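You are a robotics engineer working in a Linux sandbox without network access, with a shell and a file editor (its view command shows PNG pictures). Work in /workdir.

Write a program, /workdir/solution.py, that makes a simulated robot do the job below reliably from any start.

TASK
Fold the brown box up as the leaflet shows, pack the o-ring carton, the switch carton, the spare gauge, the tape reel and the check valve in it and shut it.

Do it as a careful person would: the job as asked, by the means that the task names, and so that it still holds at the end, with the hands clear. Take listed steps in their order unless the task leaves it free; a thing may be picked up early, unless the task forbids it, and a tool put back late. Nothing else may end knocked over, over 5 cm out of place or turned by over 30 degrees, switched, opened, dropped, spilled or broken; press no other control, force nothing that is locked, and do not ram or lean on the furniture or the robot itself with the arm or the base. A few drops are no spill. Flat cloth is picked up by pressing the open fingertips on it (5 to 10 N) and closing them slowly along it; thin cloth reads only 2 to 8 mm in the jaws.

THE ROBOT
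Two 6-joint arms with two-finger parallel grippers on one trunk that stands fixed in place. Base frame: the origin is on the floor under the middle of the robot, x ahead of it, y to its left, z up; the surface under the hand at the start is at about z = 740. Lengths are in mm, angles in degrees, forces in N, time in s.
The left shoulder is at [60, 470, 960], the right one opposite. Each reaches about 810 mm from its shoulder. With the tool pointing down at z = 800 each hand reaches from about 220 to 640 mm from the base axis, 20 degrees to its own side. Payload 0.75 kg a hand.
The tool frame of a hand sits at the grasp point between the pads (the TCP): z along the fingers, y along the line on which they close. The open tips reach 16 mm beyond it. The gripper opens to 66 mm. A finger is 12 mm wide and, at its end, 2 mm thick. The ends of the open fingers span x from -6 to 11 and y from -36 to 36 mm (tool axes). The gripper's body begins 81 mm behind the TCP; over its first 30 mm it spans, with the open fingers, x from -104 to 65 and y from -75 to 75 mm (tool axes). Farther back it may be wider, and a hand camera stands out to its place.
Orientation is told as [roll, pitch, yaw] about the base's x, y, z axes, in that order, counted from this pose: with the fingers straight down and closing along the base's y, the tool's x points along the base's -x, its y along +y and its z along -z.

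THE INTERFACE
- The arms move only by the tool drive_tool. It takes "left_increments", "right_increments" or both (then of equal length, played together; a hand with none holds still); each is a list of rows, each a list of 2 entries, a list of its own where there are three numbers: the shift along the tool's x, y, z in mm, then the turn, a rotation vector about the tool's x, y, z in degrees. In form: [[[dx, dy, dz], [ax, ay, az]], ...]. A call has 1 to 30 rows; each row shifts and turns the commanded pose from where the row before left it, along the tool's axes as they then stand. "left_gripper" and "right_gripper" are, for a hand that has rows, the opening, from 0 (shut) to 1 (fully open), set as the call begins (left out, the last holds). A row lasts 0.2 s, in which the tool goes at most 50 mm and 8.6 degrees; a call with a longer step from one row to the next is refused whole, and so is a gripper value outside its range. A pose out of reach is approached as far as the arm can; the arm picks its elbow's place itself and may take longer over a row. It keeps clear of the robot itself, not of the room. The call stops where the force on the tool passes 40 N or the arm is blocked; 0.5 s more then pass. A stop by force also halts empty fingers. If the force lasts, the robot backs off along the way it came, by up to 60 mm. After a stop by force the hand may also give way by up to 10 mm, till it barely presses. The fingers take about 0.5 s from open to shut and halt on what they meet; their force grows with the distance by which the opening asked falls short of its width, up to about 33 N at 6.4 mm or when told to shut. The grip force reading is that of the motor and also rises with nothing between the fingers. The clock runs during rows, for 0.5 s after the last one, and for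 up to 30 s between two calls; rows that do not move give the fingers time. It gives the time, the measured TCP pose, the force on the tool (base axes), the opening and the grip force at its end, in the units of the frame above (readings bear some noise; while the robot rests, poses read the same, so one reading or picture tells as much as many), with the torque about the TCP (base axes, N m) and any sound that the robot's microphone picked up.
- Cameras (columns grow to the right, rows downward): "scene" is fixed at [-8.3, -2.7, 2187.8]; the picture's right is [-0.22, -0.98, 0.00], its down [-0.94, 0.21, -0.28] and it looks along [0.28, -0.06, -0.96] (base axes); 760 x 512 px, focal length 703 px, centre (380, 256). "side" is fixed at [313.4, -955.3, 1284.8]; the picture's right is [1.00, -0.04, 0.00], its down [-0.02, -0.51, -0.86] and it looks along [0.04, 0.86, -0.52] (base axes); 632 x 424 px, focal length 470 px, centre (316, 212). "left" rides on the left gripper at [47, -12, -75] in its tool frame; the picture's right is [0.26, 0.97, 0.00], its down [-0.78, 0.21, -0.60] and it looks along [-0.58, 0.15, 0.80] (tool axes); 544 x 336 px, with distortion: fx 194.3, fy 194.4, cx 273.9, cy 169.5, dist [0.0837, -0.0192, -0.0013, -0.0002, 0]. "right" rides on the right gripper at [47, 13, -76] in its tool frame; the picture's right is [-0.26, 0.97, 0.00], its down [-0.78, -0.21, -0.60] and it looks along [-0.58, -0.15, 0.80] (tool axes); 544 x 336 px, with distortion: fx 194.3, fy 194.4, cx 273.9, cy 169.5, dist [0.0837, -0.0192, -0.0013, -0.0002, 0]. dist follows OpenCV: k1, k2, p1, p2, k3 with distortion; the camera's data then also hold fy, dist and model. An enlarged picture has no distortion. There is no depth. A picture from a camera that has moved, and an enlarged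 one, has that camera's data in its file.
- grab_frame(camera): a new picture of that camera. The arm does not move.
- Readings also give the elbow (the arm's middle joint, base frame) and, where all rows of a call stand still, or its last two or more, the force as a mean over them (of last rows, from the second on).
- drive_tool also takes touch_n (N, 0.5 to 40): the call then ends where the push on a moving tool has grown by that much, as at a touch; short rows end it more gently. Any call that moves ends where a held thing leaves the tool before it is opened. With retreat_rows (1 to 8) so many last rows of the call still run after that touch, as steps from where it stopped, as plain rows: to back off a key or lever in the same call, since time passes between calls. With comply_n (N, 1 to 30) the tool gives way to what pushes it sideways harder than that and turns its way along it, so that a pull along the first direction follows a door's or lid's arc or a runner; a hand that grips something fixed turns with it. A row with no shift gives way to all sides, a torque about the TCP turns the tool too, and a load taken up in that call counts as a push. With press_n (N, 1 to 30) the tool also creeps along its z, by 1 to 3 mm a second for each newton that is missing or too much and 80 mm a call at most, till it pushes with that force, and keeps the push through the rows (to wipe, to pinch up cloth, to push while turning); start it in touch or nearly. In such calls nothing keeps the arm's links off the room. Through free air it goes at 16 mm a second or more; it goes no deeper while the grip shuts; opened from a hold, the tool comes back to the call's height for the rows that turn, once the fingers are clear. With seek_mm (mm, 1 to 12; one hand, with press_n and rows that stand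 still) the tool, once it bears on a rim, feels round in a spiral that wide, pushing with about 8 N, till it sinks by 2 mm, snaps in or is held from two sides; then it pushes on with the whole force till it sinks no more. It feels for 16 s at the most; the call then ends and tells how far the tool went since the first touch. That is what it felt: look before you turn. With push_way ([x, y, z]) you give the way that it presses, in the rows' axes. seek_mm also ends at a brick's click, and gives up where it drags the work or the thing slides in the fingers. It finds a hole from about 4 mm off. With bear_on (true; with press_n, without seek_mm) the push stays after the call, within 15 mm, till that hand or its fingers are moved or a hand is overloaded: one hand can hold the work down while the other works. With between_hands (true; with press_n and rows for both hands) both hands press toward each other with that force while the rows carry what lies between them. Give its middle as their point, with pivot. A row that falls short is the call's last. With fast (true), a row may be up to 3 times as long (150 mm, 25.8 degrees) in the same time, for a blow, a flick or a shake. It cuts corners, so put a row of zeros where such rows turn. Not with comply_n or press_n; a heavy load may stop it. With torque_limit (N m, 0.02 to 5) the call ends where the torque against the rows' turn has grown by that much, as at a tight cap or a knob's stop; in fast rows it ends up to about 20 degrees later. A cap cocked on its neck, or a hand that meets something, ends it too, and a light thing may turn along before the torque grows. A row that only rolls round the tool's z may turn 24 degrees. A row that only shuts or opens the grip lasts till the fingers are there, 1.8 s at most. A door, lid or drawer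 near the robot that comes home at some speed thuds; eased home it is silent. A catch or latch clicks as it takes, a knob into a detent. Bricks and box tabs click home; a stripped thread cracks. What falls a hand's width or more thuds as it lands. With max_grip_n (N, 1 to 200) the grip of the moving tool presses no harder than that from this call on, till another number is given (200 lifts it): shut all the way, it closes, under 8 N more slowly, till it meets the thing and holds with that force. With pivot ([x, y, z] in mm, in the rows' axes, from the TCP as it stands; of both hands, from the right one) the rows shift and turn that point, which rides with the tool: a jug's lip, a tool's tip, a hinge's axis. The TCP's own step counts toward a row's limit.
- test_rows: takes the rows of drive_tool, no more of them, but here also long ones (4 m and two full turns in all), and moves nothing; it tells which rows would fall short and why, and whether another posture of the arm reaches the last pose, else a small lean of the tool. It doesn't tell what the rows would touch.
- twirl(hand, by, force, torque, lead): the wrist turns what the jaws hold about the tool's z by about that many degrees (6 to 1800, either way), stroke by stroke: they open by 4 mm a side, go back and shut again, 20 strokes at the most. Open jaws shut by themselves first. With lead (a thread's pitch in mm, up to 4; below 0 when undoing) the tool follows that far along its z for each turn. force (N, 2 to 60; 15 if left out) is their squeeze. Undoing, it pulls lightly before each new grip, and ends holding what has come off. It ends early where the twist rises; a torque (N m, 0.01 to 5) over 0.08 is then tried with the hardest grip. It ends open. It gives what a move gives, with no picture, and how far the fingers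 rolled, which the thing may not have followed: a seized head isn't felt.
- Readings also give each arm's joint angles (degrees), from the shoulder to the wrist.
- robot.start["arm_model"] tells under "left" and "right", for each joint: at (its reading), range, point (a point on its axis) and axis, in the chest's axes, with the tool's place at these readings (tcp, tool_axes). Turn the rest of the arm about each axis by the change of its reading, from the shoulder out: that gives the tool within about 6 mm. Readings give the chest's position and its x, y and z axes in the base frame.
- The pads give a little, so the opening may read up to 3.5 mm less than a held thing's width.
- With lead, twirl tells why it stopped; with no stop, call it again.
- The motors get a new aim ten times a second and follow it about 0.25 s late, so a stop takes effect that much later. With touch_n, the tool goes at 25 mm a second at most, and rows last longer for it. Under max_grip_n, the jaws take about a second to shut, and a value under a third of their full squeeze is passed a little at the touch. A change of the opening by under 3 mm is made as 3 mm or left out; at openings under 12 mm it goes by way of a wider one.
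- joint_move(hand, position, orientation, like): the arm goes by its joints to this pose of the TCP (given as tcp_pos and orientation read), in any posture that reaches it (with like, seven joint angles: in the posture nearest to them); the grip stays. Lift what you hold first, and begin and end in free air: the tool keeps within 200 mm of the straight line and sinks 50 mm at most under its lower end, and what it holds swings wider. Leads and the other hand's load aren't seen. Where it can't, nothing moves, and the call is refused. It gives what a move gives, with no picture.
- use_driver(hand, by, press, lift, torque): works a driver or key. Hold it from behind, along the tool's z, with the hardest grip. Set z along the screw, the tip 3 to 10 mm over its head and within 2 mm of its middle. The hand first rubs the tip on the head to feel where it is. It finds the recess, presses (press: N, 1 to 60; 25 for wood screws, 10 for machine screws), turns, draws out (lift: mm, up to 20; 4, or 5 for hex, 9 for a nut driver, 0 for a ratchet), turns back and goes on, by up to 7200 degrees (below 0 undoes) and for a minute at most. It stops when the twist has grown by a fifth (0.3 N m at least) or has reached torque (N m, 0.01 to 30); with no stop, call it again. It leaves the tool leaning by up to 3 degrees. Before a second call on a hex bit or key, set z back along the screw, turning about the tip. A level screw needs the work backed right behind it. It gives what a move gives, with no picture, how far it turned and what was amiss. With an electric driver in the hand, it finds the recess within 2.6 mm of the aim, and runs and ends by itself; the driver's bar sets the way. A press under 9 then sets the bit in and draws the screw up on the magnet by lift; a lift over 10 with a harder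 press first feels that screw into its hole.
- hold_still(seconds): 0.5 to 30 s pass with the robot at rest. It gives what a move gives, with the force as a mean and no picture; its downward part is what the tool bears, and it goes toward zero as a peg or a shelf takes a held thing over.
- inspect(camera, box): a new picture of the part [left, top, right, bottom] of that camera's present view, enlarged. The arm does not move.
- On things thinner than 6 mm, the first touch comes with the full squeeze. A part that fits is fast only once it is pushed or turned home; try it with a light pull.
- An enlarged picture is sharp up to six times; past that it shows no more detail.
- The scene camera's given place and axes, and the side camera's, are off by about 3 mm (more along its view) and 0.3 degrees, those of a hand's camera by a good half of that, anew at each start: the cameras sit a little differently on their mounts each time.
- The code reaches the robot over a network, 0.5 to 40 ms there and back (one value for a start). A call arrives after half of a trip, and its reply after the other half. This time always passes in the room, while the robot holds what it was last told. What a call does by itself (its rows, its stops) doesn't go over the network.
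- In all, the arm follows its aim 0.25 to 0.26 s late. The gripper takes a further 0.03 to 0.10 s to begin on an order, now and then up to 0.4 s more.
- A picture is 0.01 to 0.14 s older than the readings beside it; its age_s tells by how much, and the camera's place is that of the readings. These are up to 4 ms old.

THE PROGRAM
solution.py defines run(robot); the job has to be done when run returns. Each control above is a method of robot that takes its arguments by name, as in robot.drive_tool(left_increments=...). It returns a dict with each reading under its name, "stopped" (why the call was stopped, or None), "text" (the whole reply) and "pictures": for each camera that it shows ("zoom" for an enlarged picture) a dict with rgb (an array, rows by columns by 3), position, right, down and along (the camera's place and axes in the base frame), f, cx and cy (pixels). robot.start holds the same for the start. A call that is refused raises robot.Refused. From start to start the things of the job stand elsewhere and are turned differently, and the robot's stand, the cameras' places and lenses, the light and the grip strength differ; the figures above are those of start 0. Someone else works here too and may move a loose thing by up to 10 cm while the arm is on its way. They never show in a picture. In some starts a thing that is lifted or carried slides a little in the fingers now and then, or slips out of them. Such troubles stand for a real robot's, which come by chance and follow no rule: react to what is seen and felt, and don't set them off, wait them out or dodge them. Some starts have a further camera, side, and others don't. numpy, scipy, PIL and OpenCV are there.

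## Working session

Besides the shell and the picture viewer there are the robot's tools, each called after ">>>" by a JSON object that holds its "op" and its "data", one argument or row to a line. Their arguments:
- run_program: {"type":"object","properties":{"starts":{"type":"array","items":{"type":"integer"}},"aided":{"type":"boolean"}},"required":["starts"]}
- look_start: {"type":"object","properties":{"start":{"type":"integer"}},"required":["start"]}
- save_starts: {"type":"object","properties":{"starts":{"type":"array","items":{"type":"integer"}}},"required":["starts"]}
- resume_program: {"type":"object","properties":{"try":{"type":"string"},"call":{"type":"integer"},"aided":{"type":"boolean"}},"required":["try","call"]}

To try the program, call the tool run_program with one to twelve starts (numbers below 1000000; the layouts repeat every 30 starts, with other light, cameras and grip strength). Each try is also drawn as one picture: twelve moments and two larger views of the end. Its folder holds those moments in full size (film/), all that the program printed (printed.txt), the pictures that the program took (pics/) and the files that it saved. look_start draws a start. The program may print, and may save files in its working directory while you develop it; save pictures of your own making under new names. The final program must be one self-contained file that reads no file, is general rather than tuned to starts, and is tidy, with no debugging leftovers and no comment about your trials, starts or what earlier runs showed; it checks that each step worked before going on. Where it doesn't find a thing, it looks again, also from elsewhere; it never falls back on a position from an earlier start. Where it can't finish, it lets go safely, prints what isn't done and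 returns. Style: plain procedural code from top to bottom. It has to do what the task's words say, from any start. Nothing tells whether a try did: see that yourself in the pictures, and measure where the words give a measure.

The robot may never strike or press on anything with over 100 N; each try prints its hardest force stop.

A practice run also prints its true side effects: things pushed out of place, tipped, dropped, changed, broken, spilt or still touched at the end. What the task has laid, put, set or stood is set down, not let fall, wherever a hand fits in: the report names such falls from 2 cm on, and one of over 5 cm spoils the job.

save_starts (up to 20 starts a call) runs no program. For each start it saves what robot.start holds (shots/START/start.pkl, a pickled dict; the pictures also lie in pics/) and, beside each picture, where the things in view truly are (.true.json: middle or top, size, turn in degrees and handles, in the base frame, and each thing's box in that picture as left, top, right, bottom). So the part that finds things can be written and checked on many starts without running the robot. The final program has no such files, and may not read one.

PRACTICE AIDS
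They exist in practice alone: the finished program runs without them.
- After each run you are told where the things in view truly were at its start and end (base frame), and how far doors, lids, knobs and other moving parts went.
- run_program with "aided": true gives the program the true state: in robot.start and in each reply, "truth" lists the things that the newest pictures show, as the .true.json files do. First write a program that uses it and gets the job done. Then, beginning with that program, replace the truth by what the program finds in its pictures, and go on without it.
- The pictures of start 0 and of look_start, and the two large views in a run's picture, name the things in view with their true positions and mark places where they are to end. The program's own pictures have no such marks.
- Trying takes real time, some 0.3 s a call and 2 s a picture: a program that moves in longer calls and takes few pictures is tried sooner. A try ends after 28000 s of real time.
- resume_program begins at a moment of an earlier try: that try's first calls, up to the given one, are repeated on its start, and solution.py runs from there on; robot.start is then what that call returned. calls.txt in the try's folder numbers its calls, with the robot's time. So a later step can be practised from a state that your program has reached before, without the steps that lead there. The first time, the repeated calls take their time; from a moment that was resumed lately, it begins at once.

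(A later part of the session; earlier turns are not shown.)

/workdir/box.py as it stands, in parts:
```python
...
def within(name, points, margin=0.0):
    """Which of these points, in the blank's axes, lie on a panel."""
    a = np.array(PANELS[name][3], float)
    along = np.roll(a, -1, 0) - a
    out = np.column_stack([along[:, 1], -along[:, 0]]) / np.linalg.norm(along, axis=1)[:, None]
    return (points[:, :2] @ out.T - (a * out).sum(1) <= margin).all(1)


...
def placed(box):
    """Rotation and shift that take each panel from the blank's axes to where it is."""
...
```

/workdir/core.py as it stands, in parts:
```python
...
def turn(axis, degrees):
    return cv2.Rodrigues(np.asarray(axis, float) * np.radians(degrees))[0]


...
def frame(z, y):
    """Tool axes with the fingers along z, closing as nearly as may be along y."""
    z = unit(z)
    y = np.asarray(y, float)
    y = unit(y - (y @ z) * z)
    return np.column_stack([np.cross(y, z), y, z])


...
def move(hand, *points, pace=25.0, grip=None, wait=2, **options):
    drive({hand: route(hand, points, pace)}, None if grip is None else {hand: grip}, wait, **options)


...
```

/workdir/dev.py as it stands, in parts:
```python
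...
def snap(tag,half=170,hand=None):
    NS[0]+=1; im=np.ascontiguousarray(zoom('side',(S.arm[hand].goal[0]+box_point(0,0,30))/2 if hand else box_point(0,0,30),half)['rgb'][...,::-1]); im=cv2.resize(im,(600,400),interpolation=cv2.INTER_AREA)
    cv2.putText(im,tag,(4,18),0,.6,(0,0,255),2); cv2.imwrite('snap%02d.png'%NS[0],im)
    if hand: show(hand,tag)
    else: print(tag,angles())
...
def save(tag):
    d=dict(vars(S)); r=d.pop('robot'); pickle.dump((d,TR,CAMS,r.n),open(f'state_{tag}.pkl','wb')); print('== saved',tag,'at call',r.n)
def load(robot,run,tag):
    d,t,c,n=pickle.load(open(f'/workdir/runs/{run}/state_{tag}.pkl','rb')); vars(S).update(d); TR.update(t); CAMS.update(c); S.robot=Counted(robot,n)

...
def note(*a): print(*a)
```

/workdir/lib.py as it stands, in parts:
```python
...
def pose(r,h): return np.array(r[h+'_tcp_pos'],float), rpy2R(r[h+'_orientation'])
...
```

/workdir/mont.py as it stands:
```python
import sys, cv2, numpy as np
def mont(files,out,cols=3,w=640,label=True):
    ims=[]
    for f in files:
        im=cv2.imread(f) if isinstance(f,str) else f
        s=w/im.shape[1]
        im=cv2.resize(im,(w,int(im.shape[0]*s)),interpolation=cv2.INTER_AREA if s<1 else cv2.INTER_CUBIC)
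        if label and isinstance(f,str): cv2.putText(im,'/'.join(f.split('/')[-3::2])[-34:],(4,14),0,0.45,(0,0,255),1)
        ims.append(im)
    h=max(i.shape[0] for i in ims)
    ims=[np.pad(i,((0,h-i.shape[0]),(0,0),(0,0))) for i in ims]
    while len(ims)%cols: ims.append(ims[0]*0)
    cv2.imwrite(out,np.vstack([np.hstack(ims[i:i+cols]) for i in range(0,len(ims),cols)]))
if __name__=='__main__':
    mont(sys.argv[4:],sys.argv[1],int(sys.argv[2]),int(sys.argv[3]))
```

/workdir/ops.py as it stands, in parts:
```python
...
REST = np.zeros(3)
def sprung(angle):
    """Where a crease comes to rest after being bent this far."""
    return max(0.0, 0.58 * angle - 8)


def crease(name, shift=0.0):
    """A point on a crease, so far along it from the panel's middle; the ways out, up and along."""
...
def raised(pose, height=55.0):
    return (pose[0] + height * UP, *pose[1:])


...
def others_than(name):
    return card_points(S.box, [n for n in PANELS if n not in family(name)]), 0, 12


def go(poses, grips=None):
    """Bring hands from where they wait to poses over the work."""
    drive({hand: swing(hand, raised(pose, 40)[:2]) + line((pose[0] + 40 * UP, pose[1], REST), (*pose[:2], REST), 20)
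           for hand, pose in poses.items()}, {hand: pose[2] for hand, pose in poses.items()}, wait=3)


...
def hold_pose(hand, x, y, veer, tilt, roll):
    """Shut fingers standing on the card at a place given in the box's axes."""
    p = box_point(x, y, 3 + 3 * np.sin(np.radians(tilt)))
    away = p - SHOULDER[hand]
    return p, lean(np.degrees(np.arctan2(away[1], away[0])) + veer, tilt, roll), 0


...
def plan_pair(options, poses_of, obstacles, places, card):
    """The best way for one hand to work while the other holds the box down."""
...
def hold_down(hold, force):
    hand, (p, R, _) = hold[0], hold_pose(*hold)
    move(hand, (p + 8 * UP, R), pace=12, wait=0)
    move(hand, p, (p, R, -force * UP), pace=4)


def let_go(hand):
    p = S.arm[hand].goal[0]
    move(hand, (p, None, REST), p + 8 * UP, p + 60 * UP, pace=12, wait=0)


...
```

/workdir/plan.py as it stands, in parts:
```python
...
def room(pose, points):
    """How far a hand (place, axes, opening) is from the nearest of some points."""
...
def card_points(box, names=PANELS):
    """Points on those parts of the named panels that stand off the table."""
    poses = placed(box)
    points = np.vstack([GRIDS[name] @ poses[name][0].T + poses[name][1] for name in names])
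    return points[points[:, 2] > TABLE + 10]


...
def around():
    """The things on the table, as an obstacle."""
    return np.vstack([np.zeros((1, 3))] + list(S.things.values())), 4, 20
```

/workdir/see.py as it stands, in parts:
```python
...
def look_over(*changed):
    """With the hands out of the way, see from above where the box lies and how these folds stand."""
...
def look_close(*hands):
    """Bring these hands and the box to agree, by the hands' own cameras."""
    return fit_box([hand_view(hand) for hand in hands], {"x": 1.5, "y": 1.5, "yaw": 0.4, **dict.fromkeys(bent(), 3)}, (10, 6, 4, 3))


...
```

```bash
cd /workdir; cat ops.py; cat solution.py; cat tools.py
```

```text
SHIFTS = {"side+": (-70, -35, 0, 35, 70), "side-": (-70, -35, 0, 35, 70), "inner": (-22, 0, 22),
          "wing+": (-45, -20, 10), "wing-": (-10, 20, 45), "flap": (-50, 0, 50)}
WIDTH = {"side+": 52.9, "side-": 52.9, "inner": 51.2, "wing+": 44.5, "wing-": 44.5, "flap": 44.5}
REST = np.zeros(3)


def sprung(angle):
    """Where a crease comes to rest after being bent this far."""
    return max(0.0, 0.58 * angle - 8)


def crease(name, shift=0.0):
    """A point on a crease, so far along it from the panel's middle; the ways out, up and along."""
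    parent, point, way, _ = PANELS[name]
    R, t = placed(S.box)[parent]
    out, middle = np.array([*way, 0.0]), GRIDS[name].mean(0)
    along = np.cross(out, UP)
    place = np.array([*point, 0.0])
    return R @ (place + along * ((middle - place) @ along + shift)) + t, R @ out, R[:, 2], R @ along


def raised(pose, height=55.0):
    return (pose[0] + height * UP, *pose[1:])


def slants(shifts):
    """Ways for either hand to stand across a crease, each with how much it is disliked."""
    return [((slant / 45) ** 2 + (shift / 90) ** 2, hand, shift, slant, flip)
            for hand in HANDS for shift in shifts for slant in range(-35, 36, 7) for flip in (1, -1)]


def others_than(name):
    return card_points(S.box, [n for n in PANELS if n not in family(name)]), 0, 12


def go(poses, grips=None):
    """Bring hands from where they wait to poses over the work."""
    drive({hand: swing(hand, raised(pose, 40)[:2]) + line((pose[0] + 40 * UP, pose[1], REST), (*pose[:2], REST), 20)
           for hand, pose in poses.items()}, {hand: pose[2] for hand, pose in poses.items()}, wait=3)


def pinch_pose(name, shift, slant, flip, angle, width):
    """One fingertip just inside a crease, the other beyond the panel's edge and turned up by an angle."""
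    point, out, up, along = crease(name, shift)
    tip = point - 7 * out + (1.5 + 5 * abs(np.sin(np.radians(slant)))) * up
    T = turn(along, angle)
    return tip + T @ out * width / 2, T @ frame(turn(out, slant) @ -up, flip * out), width


def plan_pinch(name):
    def poses(hand, *way):
        flat = pinch_pose(name, *way, -2.6, 66)
        return [raised(flat), flat] + [pinch_pose(name, *way, angle, 55) for angle in (21, 42)]
    options = [((slant / 10) ** 2 + (shift / 150) ** 2, hand, shift, slant, flip) for hand in HANDS
               for shift in SHIFTS[name] for slant in (-12, -8, -4, 0, 4, 8, 12) for flip in (1, -1)]
    return ranked(options, poses, [around(), others_than(name)])[0]


def pinch(name):
    """Start a flat panel: pinch it between its edge and its crease, and roll it up."""
    cost, (hand, *way) = plan_pinch(name)
    note("pinch", name, round(cost, 2), hand, way)

    def at(angle, width, push):
        return (*pinch_pose(name, *way, angle, width)[:2], -push * UP)
    span, trim = min(66, WIDTH[name] + 14), 0.0
    flat = -np.degrees(3 / span)
    go({hand: raised(pinch_pose(name, *way, flat, span), 30)})
    look_close(hand)
    move(hand, raised(at(flat, span, 0), 6), pace=8)
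    settle(hand)
    move(hand, at(flat, span, 0), at(flat, span, 16), pace=4)
    for _ in range(3):
        y = where(hand)[1][:, 1]
        high = np.degrees(np.arcsin(y[2] * np.sign(y @ crease(name)[1]))) - flat
        if abs(high) < 0.35:
            break
        trim -= np.clip(high, -2, 2)
        move(hand, at(flat + trim, span, 16))
    drive({hand: [at(flat + trim, WIDTH[name] + 7, 16)] * 6}, {hand: 30}, max_grip_n=12)
    width = opening(hand)
    show(hand, "shut %.1f %.1f" % (trim, high))
    if width > WIDTH[name] - 6:
        move(hand, *[at(angle + trim * (1 - angle / 42), width - angle / 12, 16 - angle / 6) for angle in range(0, 43, 3)], pace=6)
        show(hand, "rolled")
        S.box[name] = sprung(42) if opening(hand) > WIDTH[name] - 12 else 0.0
    p = S.arm[hand].goal[0]
    move(hand, (p + 3 * UP, None, REST), grip=min(66, opening(hand) + 6), pace=6, wait=0)
    move(hand, p + 10 * UP, p + 60 * UP, grip=66, pace=12, wait=0)


def hold_pose(hand, x, y, veer, tilt, roll):
    """Shut fingers standing on the card at a place given in the box's axes."""
    p = box_point(x, y, 3 + 3 * np.sin(np.radians(tilt)))
    away = p - SHOULDER[hand]
    return p, lean(np.degrees(np.arctan2(away[1], away[0])) + veer, tilt, roll), 0


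def stands(hand, places):
    """Ways for a hand to stand on these places, each with how much it is disliked."""
    return [((tilt / 60) ** 2 + (veer / 80) ** 2, hand, x, y, veer, tilt, roll) for x, y in places
            for veer in (-40, -20, 0, 20, 40) for tilt in (15, 25, 35, 45) for roll in (-90, 0, 90)]


def plan_hold(hand, places, card, partner):
    """How a hand can hold the box down, clear of the card and of the other hand."""
    def poses(*option):
        return [raised(hold_pose(*option)), hold_pose(*option)]
    return ranked(stands(hand, places), poses, [around(), (card, 2, 12), (hand_points(partner), 25, 60)])[0]


def plan_pair(options, poses_of, obstacles, places, card):
    """The best way for one hand to work while the other holds the box down."""
    ways, pairs = ranked(options, poses_of, obstacles), []
    for hand in HANDS:
        for cost, way in [w for w in ways if w[1][0] == hand][:3]:
            more, hold = plan_hold(other(hand), places, card, poses_of(*way))
            pairs.append((cost + more, way, hold))
    return min(pairs, key=lambda pair: pair[0])


def hold_down(hold, force):
    hand, (p, R, _) = hold[0], hold_pose(*hold)
    move(hand, (p + 8 * UP, R), pace=12, wait=0)
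    move(hand, p, (p, R, -force * UP), pace=4)


def let_go(hand):
    p = S.arm[hand].goal[0]
    move(hand, (p, None, REST), p + 8 * UP, p + 60 * UP, pace=12, wait=0)


def between(goal, k):
    """The box, part of the way from how it is to a goal."""
    return {**S.box, **{name: S.box[name] + k * (value - S.box[name]) for name, value in goal.items()}}


def drag(x, y, yaw):
    """Slide the box over the table under the fingertips of both hands."""
    goal = {"x": x, "y": y, "yaw": S.box["yaw"] + wrap(yaw - S.box["yaw"])}
    front = HANDS[int(np.cos(np.radians(S.box["yaw"])) > 0)]

    def spot(k, place):
        R, t = placed(between(goal, k))["base"]
        return R @ [*place, 0] + t

    def poses(hand, *hold):
        p, R, _ = hold_pose(hand, *hold)
        return [(p + spot(k, hold[:2]) - spot(0, hold[:2]) + z * UP, R, 0) for k, z in ((0, 55), (0, 0), (0.5, 0), (1, 0))]
    holds = {}
    for hand, places in ((front, [(0, -30)]), (other(front), [(0, 190)])):
        holds[hand] = ranked(stands(hand, places), poses, [around(), (card_points(S.box), 2, 12)])[0][1]
    note("drag", goal, holds)
    go({hand: raised(hold_pose(*hold), 40) for hand, hold in holds.items()})
    paths = {}
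    for hand, hold in holds.items():
        p, R, _ = hold_pose(*hold)
        way = [p + spot(k, hold[1:3]) - spot(0, hold[1:3]) for k in np.linspace(0, 1, 21)]
        paths[hand] = [(p, R, -6 * UP)] + [(b, R, 2.8 * unit(b - a) - 6 * UP) for a, b in zip(way, way[1:])]
    drive({hand: route(hand, [path[0][0] + 6 * UP], 12) for hand, path in paths.items()}, wait=0)
    drive({hand: route(hand, [path[0][0], path[0]], 4) for hand, path in paths.items()}, wait=1)
    drive({hand: route(hand, path[1:], 30) for hand, path in paths.items()})
    drive({hand: route(hand, [(path[-1][0], None, REST), path[-1][0] + 8 * UP, path[-1][0] + 60 * UP], 12) for hand, path in paths.items()}, wait=0)
    S.box.update(goal)


def bend_pose(name, box, shift, slant, flip, lap):
    """The outer finger behind a panel of the box as it would stand, lapping the panel's edge."""
    _, point, way, _ = PANELS[name]
    R, t = placed(box)[name]
    way, middle = np.array([*way, 0.0]), GRIDS[name].mean(0)
    along, out = np.cross(way, UP), placed(box)["base"][0] @ way
    edge = R @ (np.array([*point, -1.5]) + along * (middle @ along + shift) + WIDTH[name] * way) + t
    tip = edge - lap * (UP if R @ way @ out > 0 else R @ way)
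    tip[2] = max(tip[2], TABLE + 4) + 5 * abs(np.sin(np.radians(slant)))
    return tip - 33 * out, frame(turn(out, slant) @ -UP, flip * out), 66


def plan_bend(name, goal):
    root = next(iter(goal))
    states = [between(goal, k) for k in np.linspace(0, 1, 5)]
    card = np.vstack([card_points(box) for box in states])
    y0 = 0 if PANELS[root][0] == "base" else 215
    places = [(x, y0 + y) for x in (-60, 0, 60) for y in (-60, 60)]

    def poses(hand, *way):
        path = [bend_pose(name, box, *way, 10) for box in states]
        return [raised(path[0])] + path
    return plan_pair(slants((-40, 0, 40)), poses, [around(), others_than(root)], places, card)


def bend(name, goal):
    """With the box held down, push a panel by its edge till the creases stand at the goal's angles."""
    cost, (hand, *way), hold = plan_bend(name, goal)
    note("bend", name, round(cost, 2), hand, way, hold)
    root = next(iter(goal))
    go({hand: raised(bend_pose(name, S.box, *way, 0), 25), hold[0]: raised(hold_pose(*hold), 60)})
    look_close(hand)
    hold_down(hold, 15)
    hinge, out, _, along = crease(root)

    def at(k, lap, effort=1.0):
        box = between(goal, k)
        p, R, _ = bend_pose(name, box, *way, lap)
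        arm = p + 33 * out - hinge
        arm -= (arm @ along) * along
        push = (1.0 * box[root] + 15) * np.cross(along, arm) / (arm @ arm) - 2.2 * max(0.0, unit(arm) @ out) * out
        return p, R, effort * push
    lap = min(14, bend_pose(name, S.box, 0, 0, 1, 0)[0][2] - TABLE - 3)
    p, R, _ = at(0, lap)
    move(hand, (p + 7 * out + 25 * UP, R), p + 7 * out, pace=8)
    move(hand, at(0, lap, 0), *[at(k, lap) for k in np.linspace(0, 0.5, 16)], pace=4)
    snap("half", 150, hand)
    move(hand, *[at(k, lap) for k in np.linspace(0.5, 1, 16)], pace=4)
    snap("far", 150, hand)
    move(hand, *[at(k, lap, max(0.0, 2.5 * k - 1.5)) for k in np.linspace(1, 0.35, 10)], pace=8, wait=0)
    move(hand, S.arm[hand].goal[0] + 5 * out, S.arm[hand].goal[0] + 5 * out + 50 * UP, pace=12, wait=0)
    let_go(hold[0])
    S.box.update({crease: sprung(angle) for crease, angle in goal.items()})


def ear_pose(name, slant, flip, angle, width):
    """Fingers astride a side's end, the inner one behind its ear as that stands at an angle; also the way it pushes."""
    R, t = placed({**S.box, name: angle})[name]
    side = placed(S.box)[PANELS[name][0]][0]
    sx, sy = np.sign(GRIDS[name].mean(0)[:2])
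    side = turn(side[:, 1], -sx * (90 - S.box[PANELS[name][0]]) * np.clip(1.5 - angle / 80, 0, 1)) @ side
    inward, tool = side[:, 2], frame(turn(side[:, 2], slant) @ side[:, 0] * -sx, flip * side[:, 2])
    finger = np.array([(x, flip * y, z) for xs, ys, z in (((-6, 6), (0, 2), 0), ((-12, 14), (0, 11), -22)) for x in xs for y in ys]) @ tool.T
    tip = R @ [sx * 131, sy * (83.25 + 38), -1.5] + t - (finger @ R[:, 2]).max() * R[:, 2]
    return tip - inward * width / 2, tool, width, R[:, 2]


def squeeze_pose(name, slant, flip, far):
    """Fingers that hold an ear bent back against its side."""
    R, t = placed(S.box)[PANELS[name][0]]
    sx, sy = np.sign(GRIDS[name].mean(0)[:2])
    width = 3 + 38 * np.tan(np.radians(180 - far))
    return R @ [sx * 131, sy * (83.25 - 28), width / 2 - 1.5] + t, ear_pose(name, slant, flip, 120, width)[1], width


def fold_ear(name, far):
    """With the box held down, sweep an ear in and squeeze it against its side so that it stays."""
    start = S.box[name] - 12

    def poses(hand, *way):
        path = [ear_pose(name, *way, angle, 54)[:3] for angle in (start, 45, 90)] + [squeeze_pose(name, *way, far)]
        return [raised(path[0])] + path
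    options = [((slant / 45) ** 2, hand, slant, flip) for hand in HANDS for slant in range(-35, 36, 7) for flip in (1, -1)]
    card = np.vstack([card_points({**S.box, name: angle}) for angle in (0, 60, 120)])
    cost, (hand, *way), hold = plan_pair(options, poses, [around(), others_than(PANELS[name][0])],
                                         [(x, y) for x in (-55, 0, 55) for y in (-45, 0, 45)], card)
    note("ear", name, round(cost, 2), hand, way, hold)
    go({hand: raised(ear_pose(name, *way, start, 54)[:3], 40), hold[0]: raised(hold_pose(*hold), 70)})
    look_close(hand)
    hold_down(hold, 12)
    path = [ear_pose(name, *way, angle, 54) + (angle,) for angle in np.linspace(S.box[name] - 12, 118, 20)]
    move(hand, (path[0][0] + 30 * UP, path[0][1]), path[0][0], pace=10)
    move(hand, *[(p, R, max(0.0, 0.013 * angle) * push) for p, R, _, push, angle in path], pace=6)
    snap("swept", 150, hand)
    p, R, width = squeeze_pose(name, *way, far)
    move(hand, (p, R, REST), pace=7, grip=width, wait=4, max_grip_n=12)
    snap("squeezed", 150, hand)
    move(hand, path[-1][:2], grip=54, pace=8, wait=0)
    move(hand, *[pose[:2] for pose in path[-1:11:-1]], path[12][0] + 50 * UP, pace=10, wait=0)
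    let_go(hold[0])
    S.box[name] = sprung(far)
for f in ('core','box','plan','see','ops','dev'): exec(open(f'/workdir/{f}.py').read())
def start(n):
    for _ in range(3):
        pinch(n); look_over(n)
        if S.box[n]>9: return
    raise Trouble('no start')
def run(robot):
    load(robot,'025_start11','cal'); true_things()
    drag(400,68,184); look_over(); save('dragged')
    for s in '-+':
        start('side'+s)
        bend('side'+s,{'side'+s:145}); look_over('side'+s,'front ear'+s,'back ear'+s)
    save('sides')
    fold_ear('front ear+',150); look_over('front ear+','side+')
for f in ('core','box','plan','see','ops','dev'): exec(open(f'/workdir/{f}.py').read())
import json,time
MOUNT={'left':(turn([-31.15,-23.97,72.4],1),np.array([44.8,-12.55,-91.6])),'right':(turn([-25.64,-33.35,100.78],1),np.array([44.6,12.25,-91.8]))}
def hand_from(h,pic):
    c=camera_of(pic); U,_,V=np.linalg.svd(c[0]@MOUNT[h][0].T); R=U@V; return c[1]-R@MOUNT[h][1],R
```

```bash
cd /workdir; cat runs/035_start11/printed.txt; ls runs/035_start11; ls v | head -50
```

```text
drag {'x': 400, 'y': 68, 'yaw': np.float64(184.0)} {'left': ('left', 0, -30, 0, 15, -90), 'right': ('right', 0, 190, 0, 15, -90)}
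look01 s 468 [] err [-3.2  3.4  0.5] 
look02 s 466 [] err [-3.2  3.4  0.5] 
== saved dragged at call 43
pinch side- 1.25 left [-70, -4, 1]
look03 l 194 [-0.   0.   0.   0.1  0.1 -0. ] err [-3.4  3.3  0.5] 
shut -0.4 -0.1 l d [0.3 1.  0.7] rot [ 0.7 -0.8 -0.4] F [ 5.8 -4.4  9.5] w 60.5 9.9 | 
rolled l d [-9.5  2.  -7.4] rot [-1.5  2.6  1.9] F [ 1.4 -0.6  1.7] w 29.7 0.0 | S-=8
look04 s 461 [] err [-3.2  3.1  0.2] S-=0(8)
look05 ss 654 [] err [-3.2  3.3  0.1] S-=4(8)
pinch side- 0.93 left [-70, 0, 1]
look06 l 196 [-0.  0. -0.  0.  0. -0.] err [-3.5  3.5  0.2] S-=7(8)
shut 0.0 0.2 l d [-0.5  1.3  0.5] rot [ 0.1 -0.2 -0.5] F [ 6.8 -4.1  8.7] w 55.6 8.6 | S-=8
rolled l d [-2.9  6.6  0. ] rot [-2.   1.7  2.4] F [ 3.6 -0.1  7.7] w 48.9 9.4 | S-=51
look07 s 447 [] err [-3.6  2.6  0.9] S-=20(21)
look08 ss 623 [] err [-3.5  2.7  0.9] S-=21(21)
bend side- 1.02 left [0, -21, 1] ('right', 60, 60, 20, 25, 90)
look09 l 161 [-0.   0.  -0.  -0.  -0.1 -0.1] err [-3.7  2.6  0.9] S-=21(21)
half l d [-5.4 -0.9  0. ] rot [-0.3  0.8 -0.1] F [ 7.3 -1.3 -2.6] w 65.9 1.0 | S-=88
far l d [-0.5  1.8  4. ] rot [-0.1 -0.2 -0.7] F [3.  2.2 9.5] w 65.9 0.9 | FE-=-7 S-=138 BE-=-7
look10 s 400 [] err [-3.2  3.   0.7] S-=71(73)
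look11 ss 499 [] err [-3.2  3.1  0.8] S-=70(73)
pinch side+ 0.03 left [0, 0, -1]
look12 l 204 [-0.  -0.  -0.1  0.1  0.   0. ] err [-3.6  3.3  0.7] S-=70(73)
shut 0.0 0.1 l d [-0.4  1.5 -0.2] rot [0.3 0.2 0.6] F [-1.3  2.7 18.7] w 57.8 9.8 | S-=73
rolled l d [-2.6  0.8 -0.1] rot [ 1.4 -2.9 -3.2] F [-7.8  3.4 19.5] w 51.8 7.6 | S+=43 S-=73
look13 s 402 [] err [-3.3  3.3  0.3] S+=18(17) S-=71(73)
look14 ss 561 [] err [-3.3  3.5  0.3] S+=18(17) S-=71(73)
bend side+ 1.25 right [0, -21, -1] ('left', -60, -60, -40, 35, 0)
look15 r 95 [ 0.  -0.  -0.1  0.1 -0.  -0.1] err [-3.2  3.2  0.3] S+=18(17) S-=71(73)
half r d [5.4 0.4 2.9] rot [ 0.5 -1.3 -0. ] F [-6.7 -3.7  2.9] w 65.9 1.1 | S+=86 S-=73
far r d [ 1.3 -0.4  3.8] rot [-0.3 -1.3  0.5] F [-8.9 -6.6  9.8] w 65.9 0.5 | FE+=-13 S+=141 BE+=-13 S-=73
look16 s 352 [] err [-2.7  3.5  0.4] S+=71(74) S-=71(73)
look17 ss 408 [] err [-2.7  3.7  0.4] S+=72(74) S-=71(73)
== saved sides at call 123
ear front ear+ 14.67 left [0, 1] ('right', -55, 45, 20, 25, 90)
look18 l 124 [-0.  -0.1 -0.1 -0.   0.2 -0. ] err [-3.2  3.8  0.5] S+=72(74) S-=71(73)
  !! left hand out of reach, approached as far as the arm can: row 2 (row 2: the arm would meet the robot's body; short by 4.0 mm and 0.0 degrees)
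Traceback (most recent call last):
  File "solution.py", line 14, in run
    fold_ear('front ear+',150); look_over('front ear+','side+')
    ~~~~~~~~^^^^^^^^^^^^^^^^^^
  File "<string>", line 260, in fold_ear
  File "<string>", line 200, in move
  File "<string>", line 192, in drive
<run_path>.Trouble: a pose is out of reach
calls.txt
film
film.png
look01.jpg
look02.jpg
look03.jpg
look04.jpg
look05.jpg
look06.jpg
look07.jpg
look08.jpg
look09.jpg
look10.jpg
look11.jpg
look12.jpg
look13.jpg
look14.jpg
look15.jpg
look16.jpg
look17.jpg
look18.jpg
pics
printed.txt
snap01.png
snap02.png
snap03.png
snap04.png
solution.py
state_dragged.pkl
state_sides.pkl
a.png
a11.png
a8.png
b.png
rect_raw.png
```

View /workdir/start0/pics/000_scene.png

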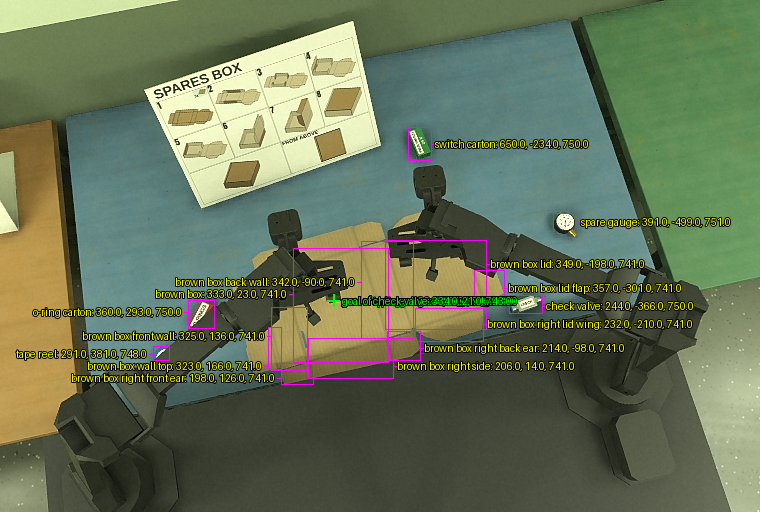

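View /workdir/start0/pics/000_side.png

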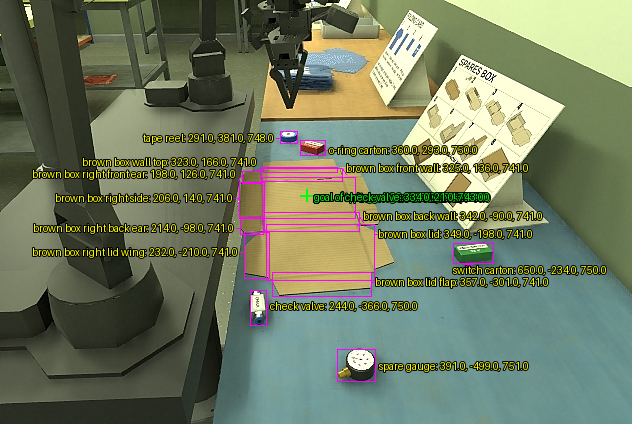

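```bash
cd /workdir; ls runs/035_start11/film; python3 mont.py v/a.png 2 700 runs/035_start11/snap03.png runs/035_start11/snap04.png runs/035_start11/look17.jpg runs/035_start11/look18.jpg; tail -5 runs/035_start11/calls.txt | cut -c1-200; python3 - <<'E'
import json,glob
for k in range(20):
    f=glob.glob(f'/workdir/shots/{k}/pics/*scene*.true.json')[0]
    d=json.load(open(f))
    d=d if isinstance(d,list) else d.get('things',d)
    o=[]
    for t in d:
        if t['name'] in('brown box','box leaflet','o-ring carton','switch carton','spare gauge','tape reel','check valve'):
            o.append('%s(%d,%d,%d)'%(t['name'][:5],t['centre'][0],t['centre'][1],t['yaw']))
    print(k,' '.join(sorted(o)))
E
```

```text
00_69s.png
01_88s.png
02_105s.png
03_112s.png
04_129s.png
05_145s.png
06_166s.png
07_189s.png
08_219s.png
09_240s.png
10_267s.png
11_290s.png
125 284.4 s drive_tool
126 284.4 s grab_frame
127 286.3 s drive_tool
128 288.6 s drive_tool
129 289.6 s drive_tool
0 brown(333,23,-176) check(244,-366,-82) o-rin(360,293,-36) spare(391,-499,-63) switc(650,-234,8) tape (291,381,-154)
1 brown(456,88,-177) check(335,-287,-39) o-rin(403,338,-61) spare(427,-325,41) switc(512,-358,-110) tape (641,404,-18)
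2 brown(423,66,145) check(398,-341,8) o-rin(528,314,22) spare(353,-452,-48) switc(309,-334,-34) tape (339,315,-119)
3 brown(438,29,164) check(530,-437,14) o-rin(306,309,-158) spare(365,-387,84) switc(652,-272,-115) tape (466,343,149)
4 brown(456,-91,13) check(556,-348,71) o-rin(393,314,174) spare(431,-486,-89) switc(631,-283,-103) tape (401,428,-18)
5 brown(423,-63,-19) check(541,-499,151) o-rin(353,339,172) spare(403,-343,48) switc(357,-520,43) tape (445,494,-100)
6 brown(478,175,162) check(468,-281,-45) o-rin(478,546,173) spare(619,-233,85) switc(387,-246,1) tape (406,445,146)
7 brown(440,-68,-3) check(662,-264,117) o-rin(449,460,-163) spare(295,-337,46) switc(427,-452,-115) tape (330,330,68)
8 brown(410,28,-167) check(713,-228,176) o-rin(480,500,-36) spare(311,-356,-140) switc(404,-388,-22) tape (558,318,-5)
9 brown(455,93,-174) check(364,-351,31) o-rin(475,353,171) spare(469,-393,-13) switc(387,-437,-147) tape (580,349,136)
10 brown(409,97,158) check(592,-276,27) o-rin(422,409,166) spare(522,-504,81) switc(339,-378,143) tape (548,375,102)
11 brown(451,29,180) check(576,-376,-162) o-rin(356,317,5) spare(365,-374,-156) switc(476,-413,175) tape (500,465,98)
12 brown(495,30,170) check(344,-350,-15) o-rin(350,401,172) spare(474,-434,-38) switc(598,-351,-37) tape (613,315,31)
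13 brown(369,112,176) check(380,-427,49) o-rin(516,391,110) spare(224,-210,139) switc(407,-316,-80) tape (424,425,162)
14 brown(425,56,-167) check(643,-396,115) o-rin(334,381,83) spare(401,-489,113) switc(413,-352,163) tape (522,297,-85)
15 brown(436,50,-164) check(396,-369,-95) o-rin(418,339,-26) spare(678,-350,139) switc(499,-368,-102) tape (594,458,134)
16 brown(432,35,-172) check(429,-425,33) o-rin(339,341,13) spare(685,-246,-37) switc(340,-332,62) tape (454,391,-179)
17 brown(480,164,179) check(666,-177,-5) o-rin(484,454,-102) spare(416,-424,128) switc(330,-224,94) tape (566,473,-101)
18 brown(385,21,-160) check(633,-291,135) o-rin(392,438,-21) spare(458,-373,125) switc(293,-360,-111) tape (360,308,153)
19 brown(397,45,150) check(291,-377,-168) o-rin(300,287,127) spare(561,-368,-111) switc(441,-430,69) tape (439,315,-9)
```

View /workdir/v/a.png

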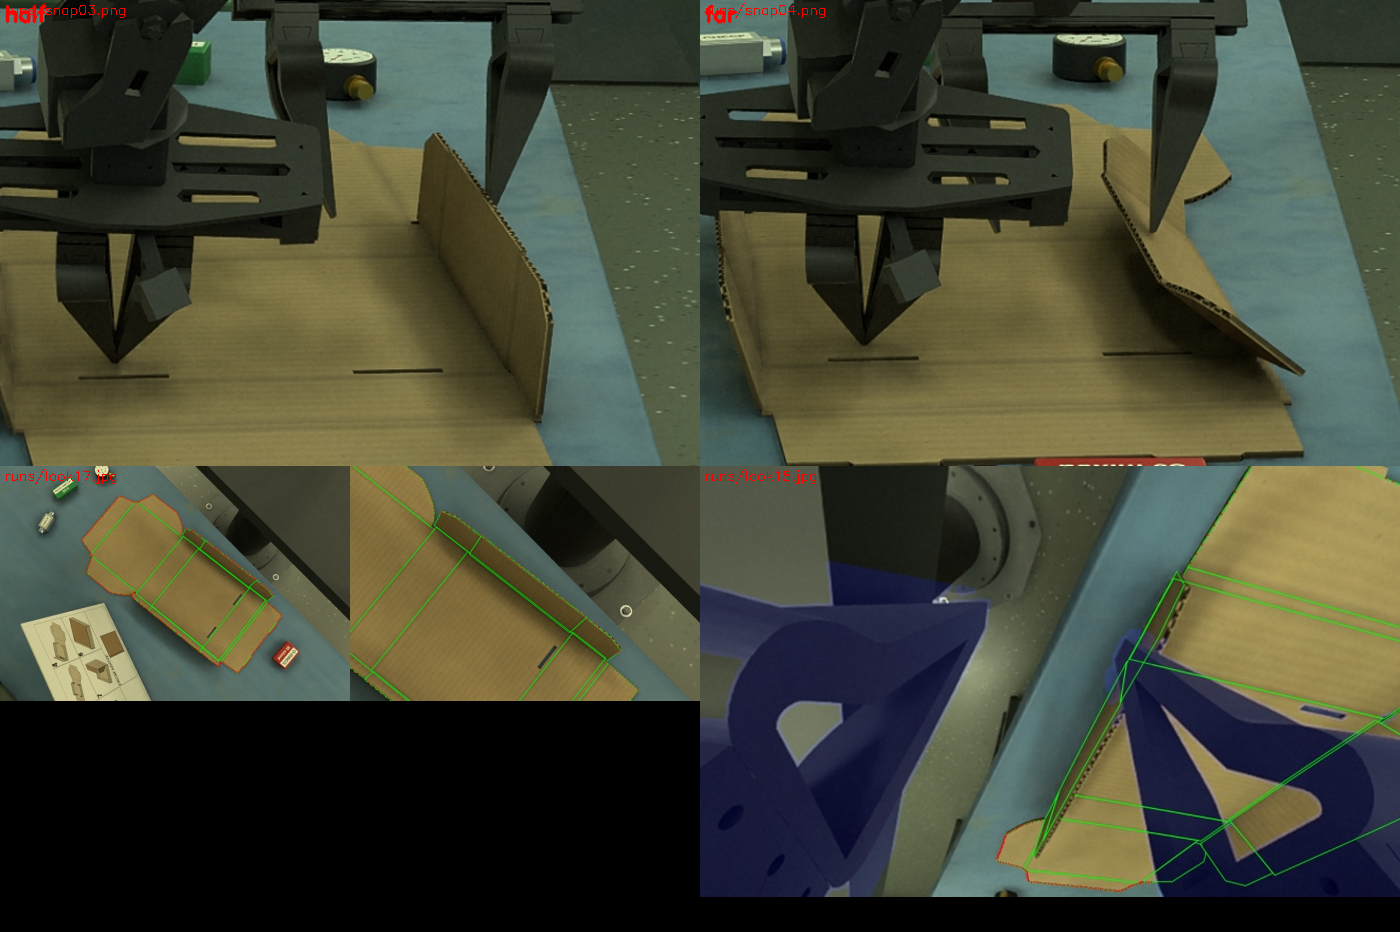

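```bash
cd /workdir; python3 - <<'E'
s=open('ops.py').read()
i=s.index('def ear_pose')
s=s[:i]+'''FINGER = np.array([(x, y, -z) for z in range(0, 45, 3) for x in (-6 - 0.27 * z, 0, 6 + 0.35 * z) for y in (0, 2 + 0.4 * z)])


def touch(name, box, spot, finger):
    """Where a fingertip is when it stands over a spot of a panel and the finger just meets the outer face."""
    R, t = placed(box)[name]
    local = finger @ R + [*spot, 0]
    return R @ [*spot, -1.5 - local[within(name, local, 1), 2].max()] + t


def ear_pose(name, tilt, slant, flip, angle, width=None):
    """Fingers astride a side's end, the inner one behind the ear at an angle; without a width, the outer one backs the side."""
    side = PANELS[name][0]
    sx, sy = np.sign(GRIDS[name].mean(0)[:2])
    box = {**S.box, name: angle, side: max(S.box[side], S.box[side] + (85 - S.box[side]) * (1 if width is None else 0.4))}
    _, out, _, along = crease(side)
    inward = turn(along, tilt) @ -out
    R = frame(turn(inward, slant) @ turn(along, tilt) @ -UP, flip * inward)
    spot = sx * np.interp(angle, (0, 110), (138, 130)), sy * (83.25 + 38)
    tip = touch(name, box, spot, FINGER * [1, flip, 1] @ R.T)
    if width is None:
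        Rs, ts = placed(box)[side]
        width = next(w for w in range(4, 66) if (lambda p: p[within(side, p, 1), 2].max() < -1.5)(
            (tip - w * inward + FINGER * [1, -flip, 1] @ R.T - ts) @ Rs))
    return tip - inward * width / 2, R, width


def plan_ear(name, far):
    def poses(hand, *way):
        path = [ear_pose(name, *way, angle, 58) for angle in (S.box[name] - 10, 45, 90)] + [ear_pose(name, *way, far)]
        return [raised(path[0])] + path
    options = [((slant / 45) ** 2 + (tilt / 20) ** 2, hand, tilt, slant, flip)
               for hand in HANDS for tilt in (0, 8, 16) for slant in range(-32, 33, 8) for flip in (1, -1)]
    card = np.vstack([card_points({**S.box, name: angle}) for angle in (0, 60, 120)])
    return plan_pair(options, poses, [around(), others_than(PANELS[name][0])], [(x, y) for x in (-55, 0, 55) for y in (-45, 0, 45)], card)


def fold_ear(name, far):
    """With the box held down, sweep an ear in and squeeze it against its side so that it stays."""
    cost, (hand, *way), hold = plan_ear(name, far)
    note("ear", name, round(cost, 2), hand, way, hold)
    go({hand: raised(ear_pose(name, *way, S.box[name] - 10, 58), 40), hold[0]: raised(hold_pose(*hold), 70)})
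    look_close(hand)
    hold_down(hold, 12)
    path = [(*ear_pose(name, *way, angle, 58)[:2], max(0.0, 0.011 * angle) * placed({**S.box, name: angle})[name][0][:, 2])
            for angle in np.linspace(S.box[name] - 10, 115, 20)]
    move(hand, raised(path[0], 30), path[0], pace=10)
    move(hand, *path, pace=6)
    snap("swept", 150, hand)
    p, R, width = ear_pose(name, *way, far)
    move(hand, (p, R, REST), pace=7, grip=width, wait=4, max_grip_n=12)
    snap("squeezed", 150, hand)
    move(hand, path[-1][:2], grip=58, pace=8, wait=0)
    move(hand, *[pose[:2] for pose in path[-1:11:-1]], path[12][0] + 50 * UP, pace=10, wait=0)
    let_go(hold[0])
    S.box[name] = sprung(far)
'''
open('ops.py','w').write(s)
E
cat > t8.py <<'E'
exec(open('/workdir/tools.py').read())
d,t,c,n=pickle.load(open('runs/035_start11/state_sides.pkl','rb')); vars(S).update(d); TR.update(t)
print(S.box)
for n in ('front ear+','front ear-','back ear+','back ear-'):
    for tilt in (0,16):
        ps=[ear_pose(n,tilt,0,1,a,58) for a in (-10,45,90,115)]+[ear_pose(n,tilt,0,1,150)]
        print(n,tilt,[ (p[0].round(),p[2]) for p in ps], 'clear',room(ps[3],card_points(S.box,[PANELS[n][0]])))
S.things={}
for x,y,yaw in ((410,57,188),(400,68,180),(415,68,180),(415,40,180),(430,68,180),(415,68,172)):
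    S.box.update(x=x,y=y,yaw=yaw); t0=time.time()
    print(x,y,yaw,[(lambda r:(round(float(r[0]),1),r[1][0][0],*r[1][1:]))(plan_ear(n,150)) for n in ('front ear+','front ear-','back ear+','back ear-')],round(time.time()-t0))
E
python3 t8.py
```

```text
{'side+': np.float64(71.55636631388248), 'side-': np.float64(70.83596525241394), 'front ear+': np.float64(0.0), 'front ear-': np.float64(0.0), 'back ear+': np.float64(0.0), 'back ear-': np.float64(0.0), 'front': 0.0, 'rim': 0.0, 'inner': 0.0, 'back': 0.0, 'lid': 0.0, 'wing+': 0.0, 'wing-': 0.0, 'flap': 0.0, 'x': np.float64(407.2620595012327), 'y': np.float64(60.68550094968478), 'yaw': np.float64(188.39538647115617)}
front ear+ 0 [(array([233., 154., 772.]), 58), (array([265., 165., 777.]), 58), (array([294., 141., 779.]), 58), (array([298., 121., 778.]), 58), (array([306.,  99., 772.]), 28)] clear 9.305629616663847
front ear+ 16 [(array([226., 152., 778.]), 58), (array([261., 169., 784.]), 58), (array([295., 142., 787.]), 58), (array([298., 120., 786.]), 58), (array([304.,  99., 776.]), 32)] clear 7.5094694763822964
front ear- 0 [(array([548., 201., 772.]), 58), (array([515., 203., 777.]), 58), (array([492., 172., 779.]), 58), (array([494., 151., 778.]), 58), (array([492., 127., 772.]), 28)] clear 8.413805956586422
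front ear- 16 [(array([555., 200., 778.]), 58), (array([517., 208., 784.]), 58), (array([491., 172., 787.]), 58), (array([494., 150., 786.]), 58), (array([495., 127., 776.]), 32)] clear 6.79364093178209
back ear+ 0 [(array([267., -79., 772.]), 58), (array([300., -82., 777.]), 58), (array([322., -51., 779.]), 58), (array([321., -30., 778.]), 58), (array([322.,  -6., 772.]), 28)] clear 8.763283622206092
back ear+ 16 [(array([260., -79., 778.]), 58), (array([298., -86., 784.]), 58), (array([324., -51., 787.]), 58), (array([321., -28., 786.]), 58), (array([319.,  -5., 776.]), 32)] clear 7.015804537240776
back ear- 0 [(array([582., -33., 772.]), 58), (array([550., -44., 777.]), 58), (array([521., -20., 779.]), 58), (array([517.,   0., 778.]), 58), (array([508.,  22., 772.]), 28)] clear 8.955379173796242
back ear- 16 [(array([589., -30., 778.]), 58), (array([553., -48., 784.]), 58), (array([520., -20., 787.]), 58), (array([516.,   2., 786.]), 58), (array([510.,  23., 776.]), 32)] clear 7.285436065828279
410 57 188 [(1.0, 'l', 8, 0, -1), (0.1, 'l', 0, 8, -1), (0.4, 'r', 0, 0, -1), (2.4, 'r', 16, -32, -1)] 10
400 68 180 [(0.6, 'l', 8, -8, -1), (0.2, 'l', 0, 16, -1), (0.7, 'r', 8, 8, 1), (0.9, 'r', 8, -32, -1)] 9
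415 68 180 [(0.8, 'l', 8, 0, -1), (0.3, 'l', 8, 8, -1), (0.7, 'r', 8, 8, 1), (1.2, 'r', 16, -32, -1)] 9
415 40 180 [(0.7, 'l', 8, 0, -1), (0.4, 'l', 8, 16, 1), (0.7, 'r', 8, 8, 1), (0.8, 'r', 8, -32, -1)] 10
430 68 180 [(0.4, 'l', 0, -8, 1), (0.4, 'l', 8, 16, 1), (0.3, 'r', 0, 8, -1), (1.5, 'r', 16, -32, -1)] 8
415 68 172 [(0.3, 'l', 0, 0, 1), (0.6, 'l', 8, 24, 1), (0.7, 'r', 8, 16, 1), (0.5, 'r', 8, -24, 1)] 9
```

```bash
cd /workdir; cat > solution.py <<'E'
for f in ('core','box','plan','see','ops','dev'): exec(open(f'/workdir/{f}.py').read())
def run(robot):
    load(robot,'035_start11','sides')
    for n in ('front ear+','front ear-','back ear+','back ear-'):
        fold_ear(n,150); look_over(n,PANELS[n][0])
    save('ears')
E
```

```text
(no output)
```

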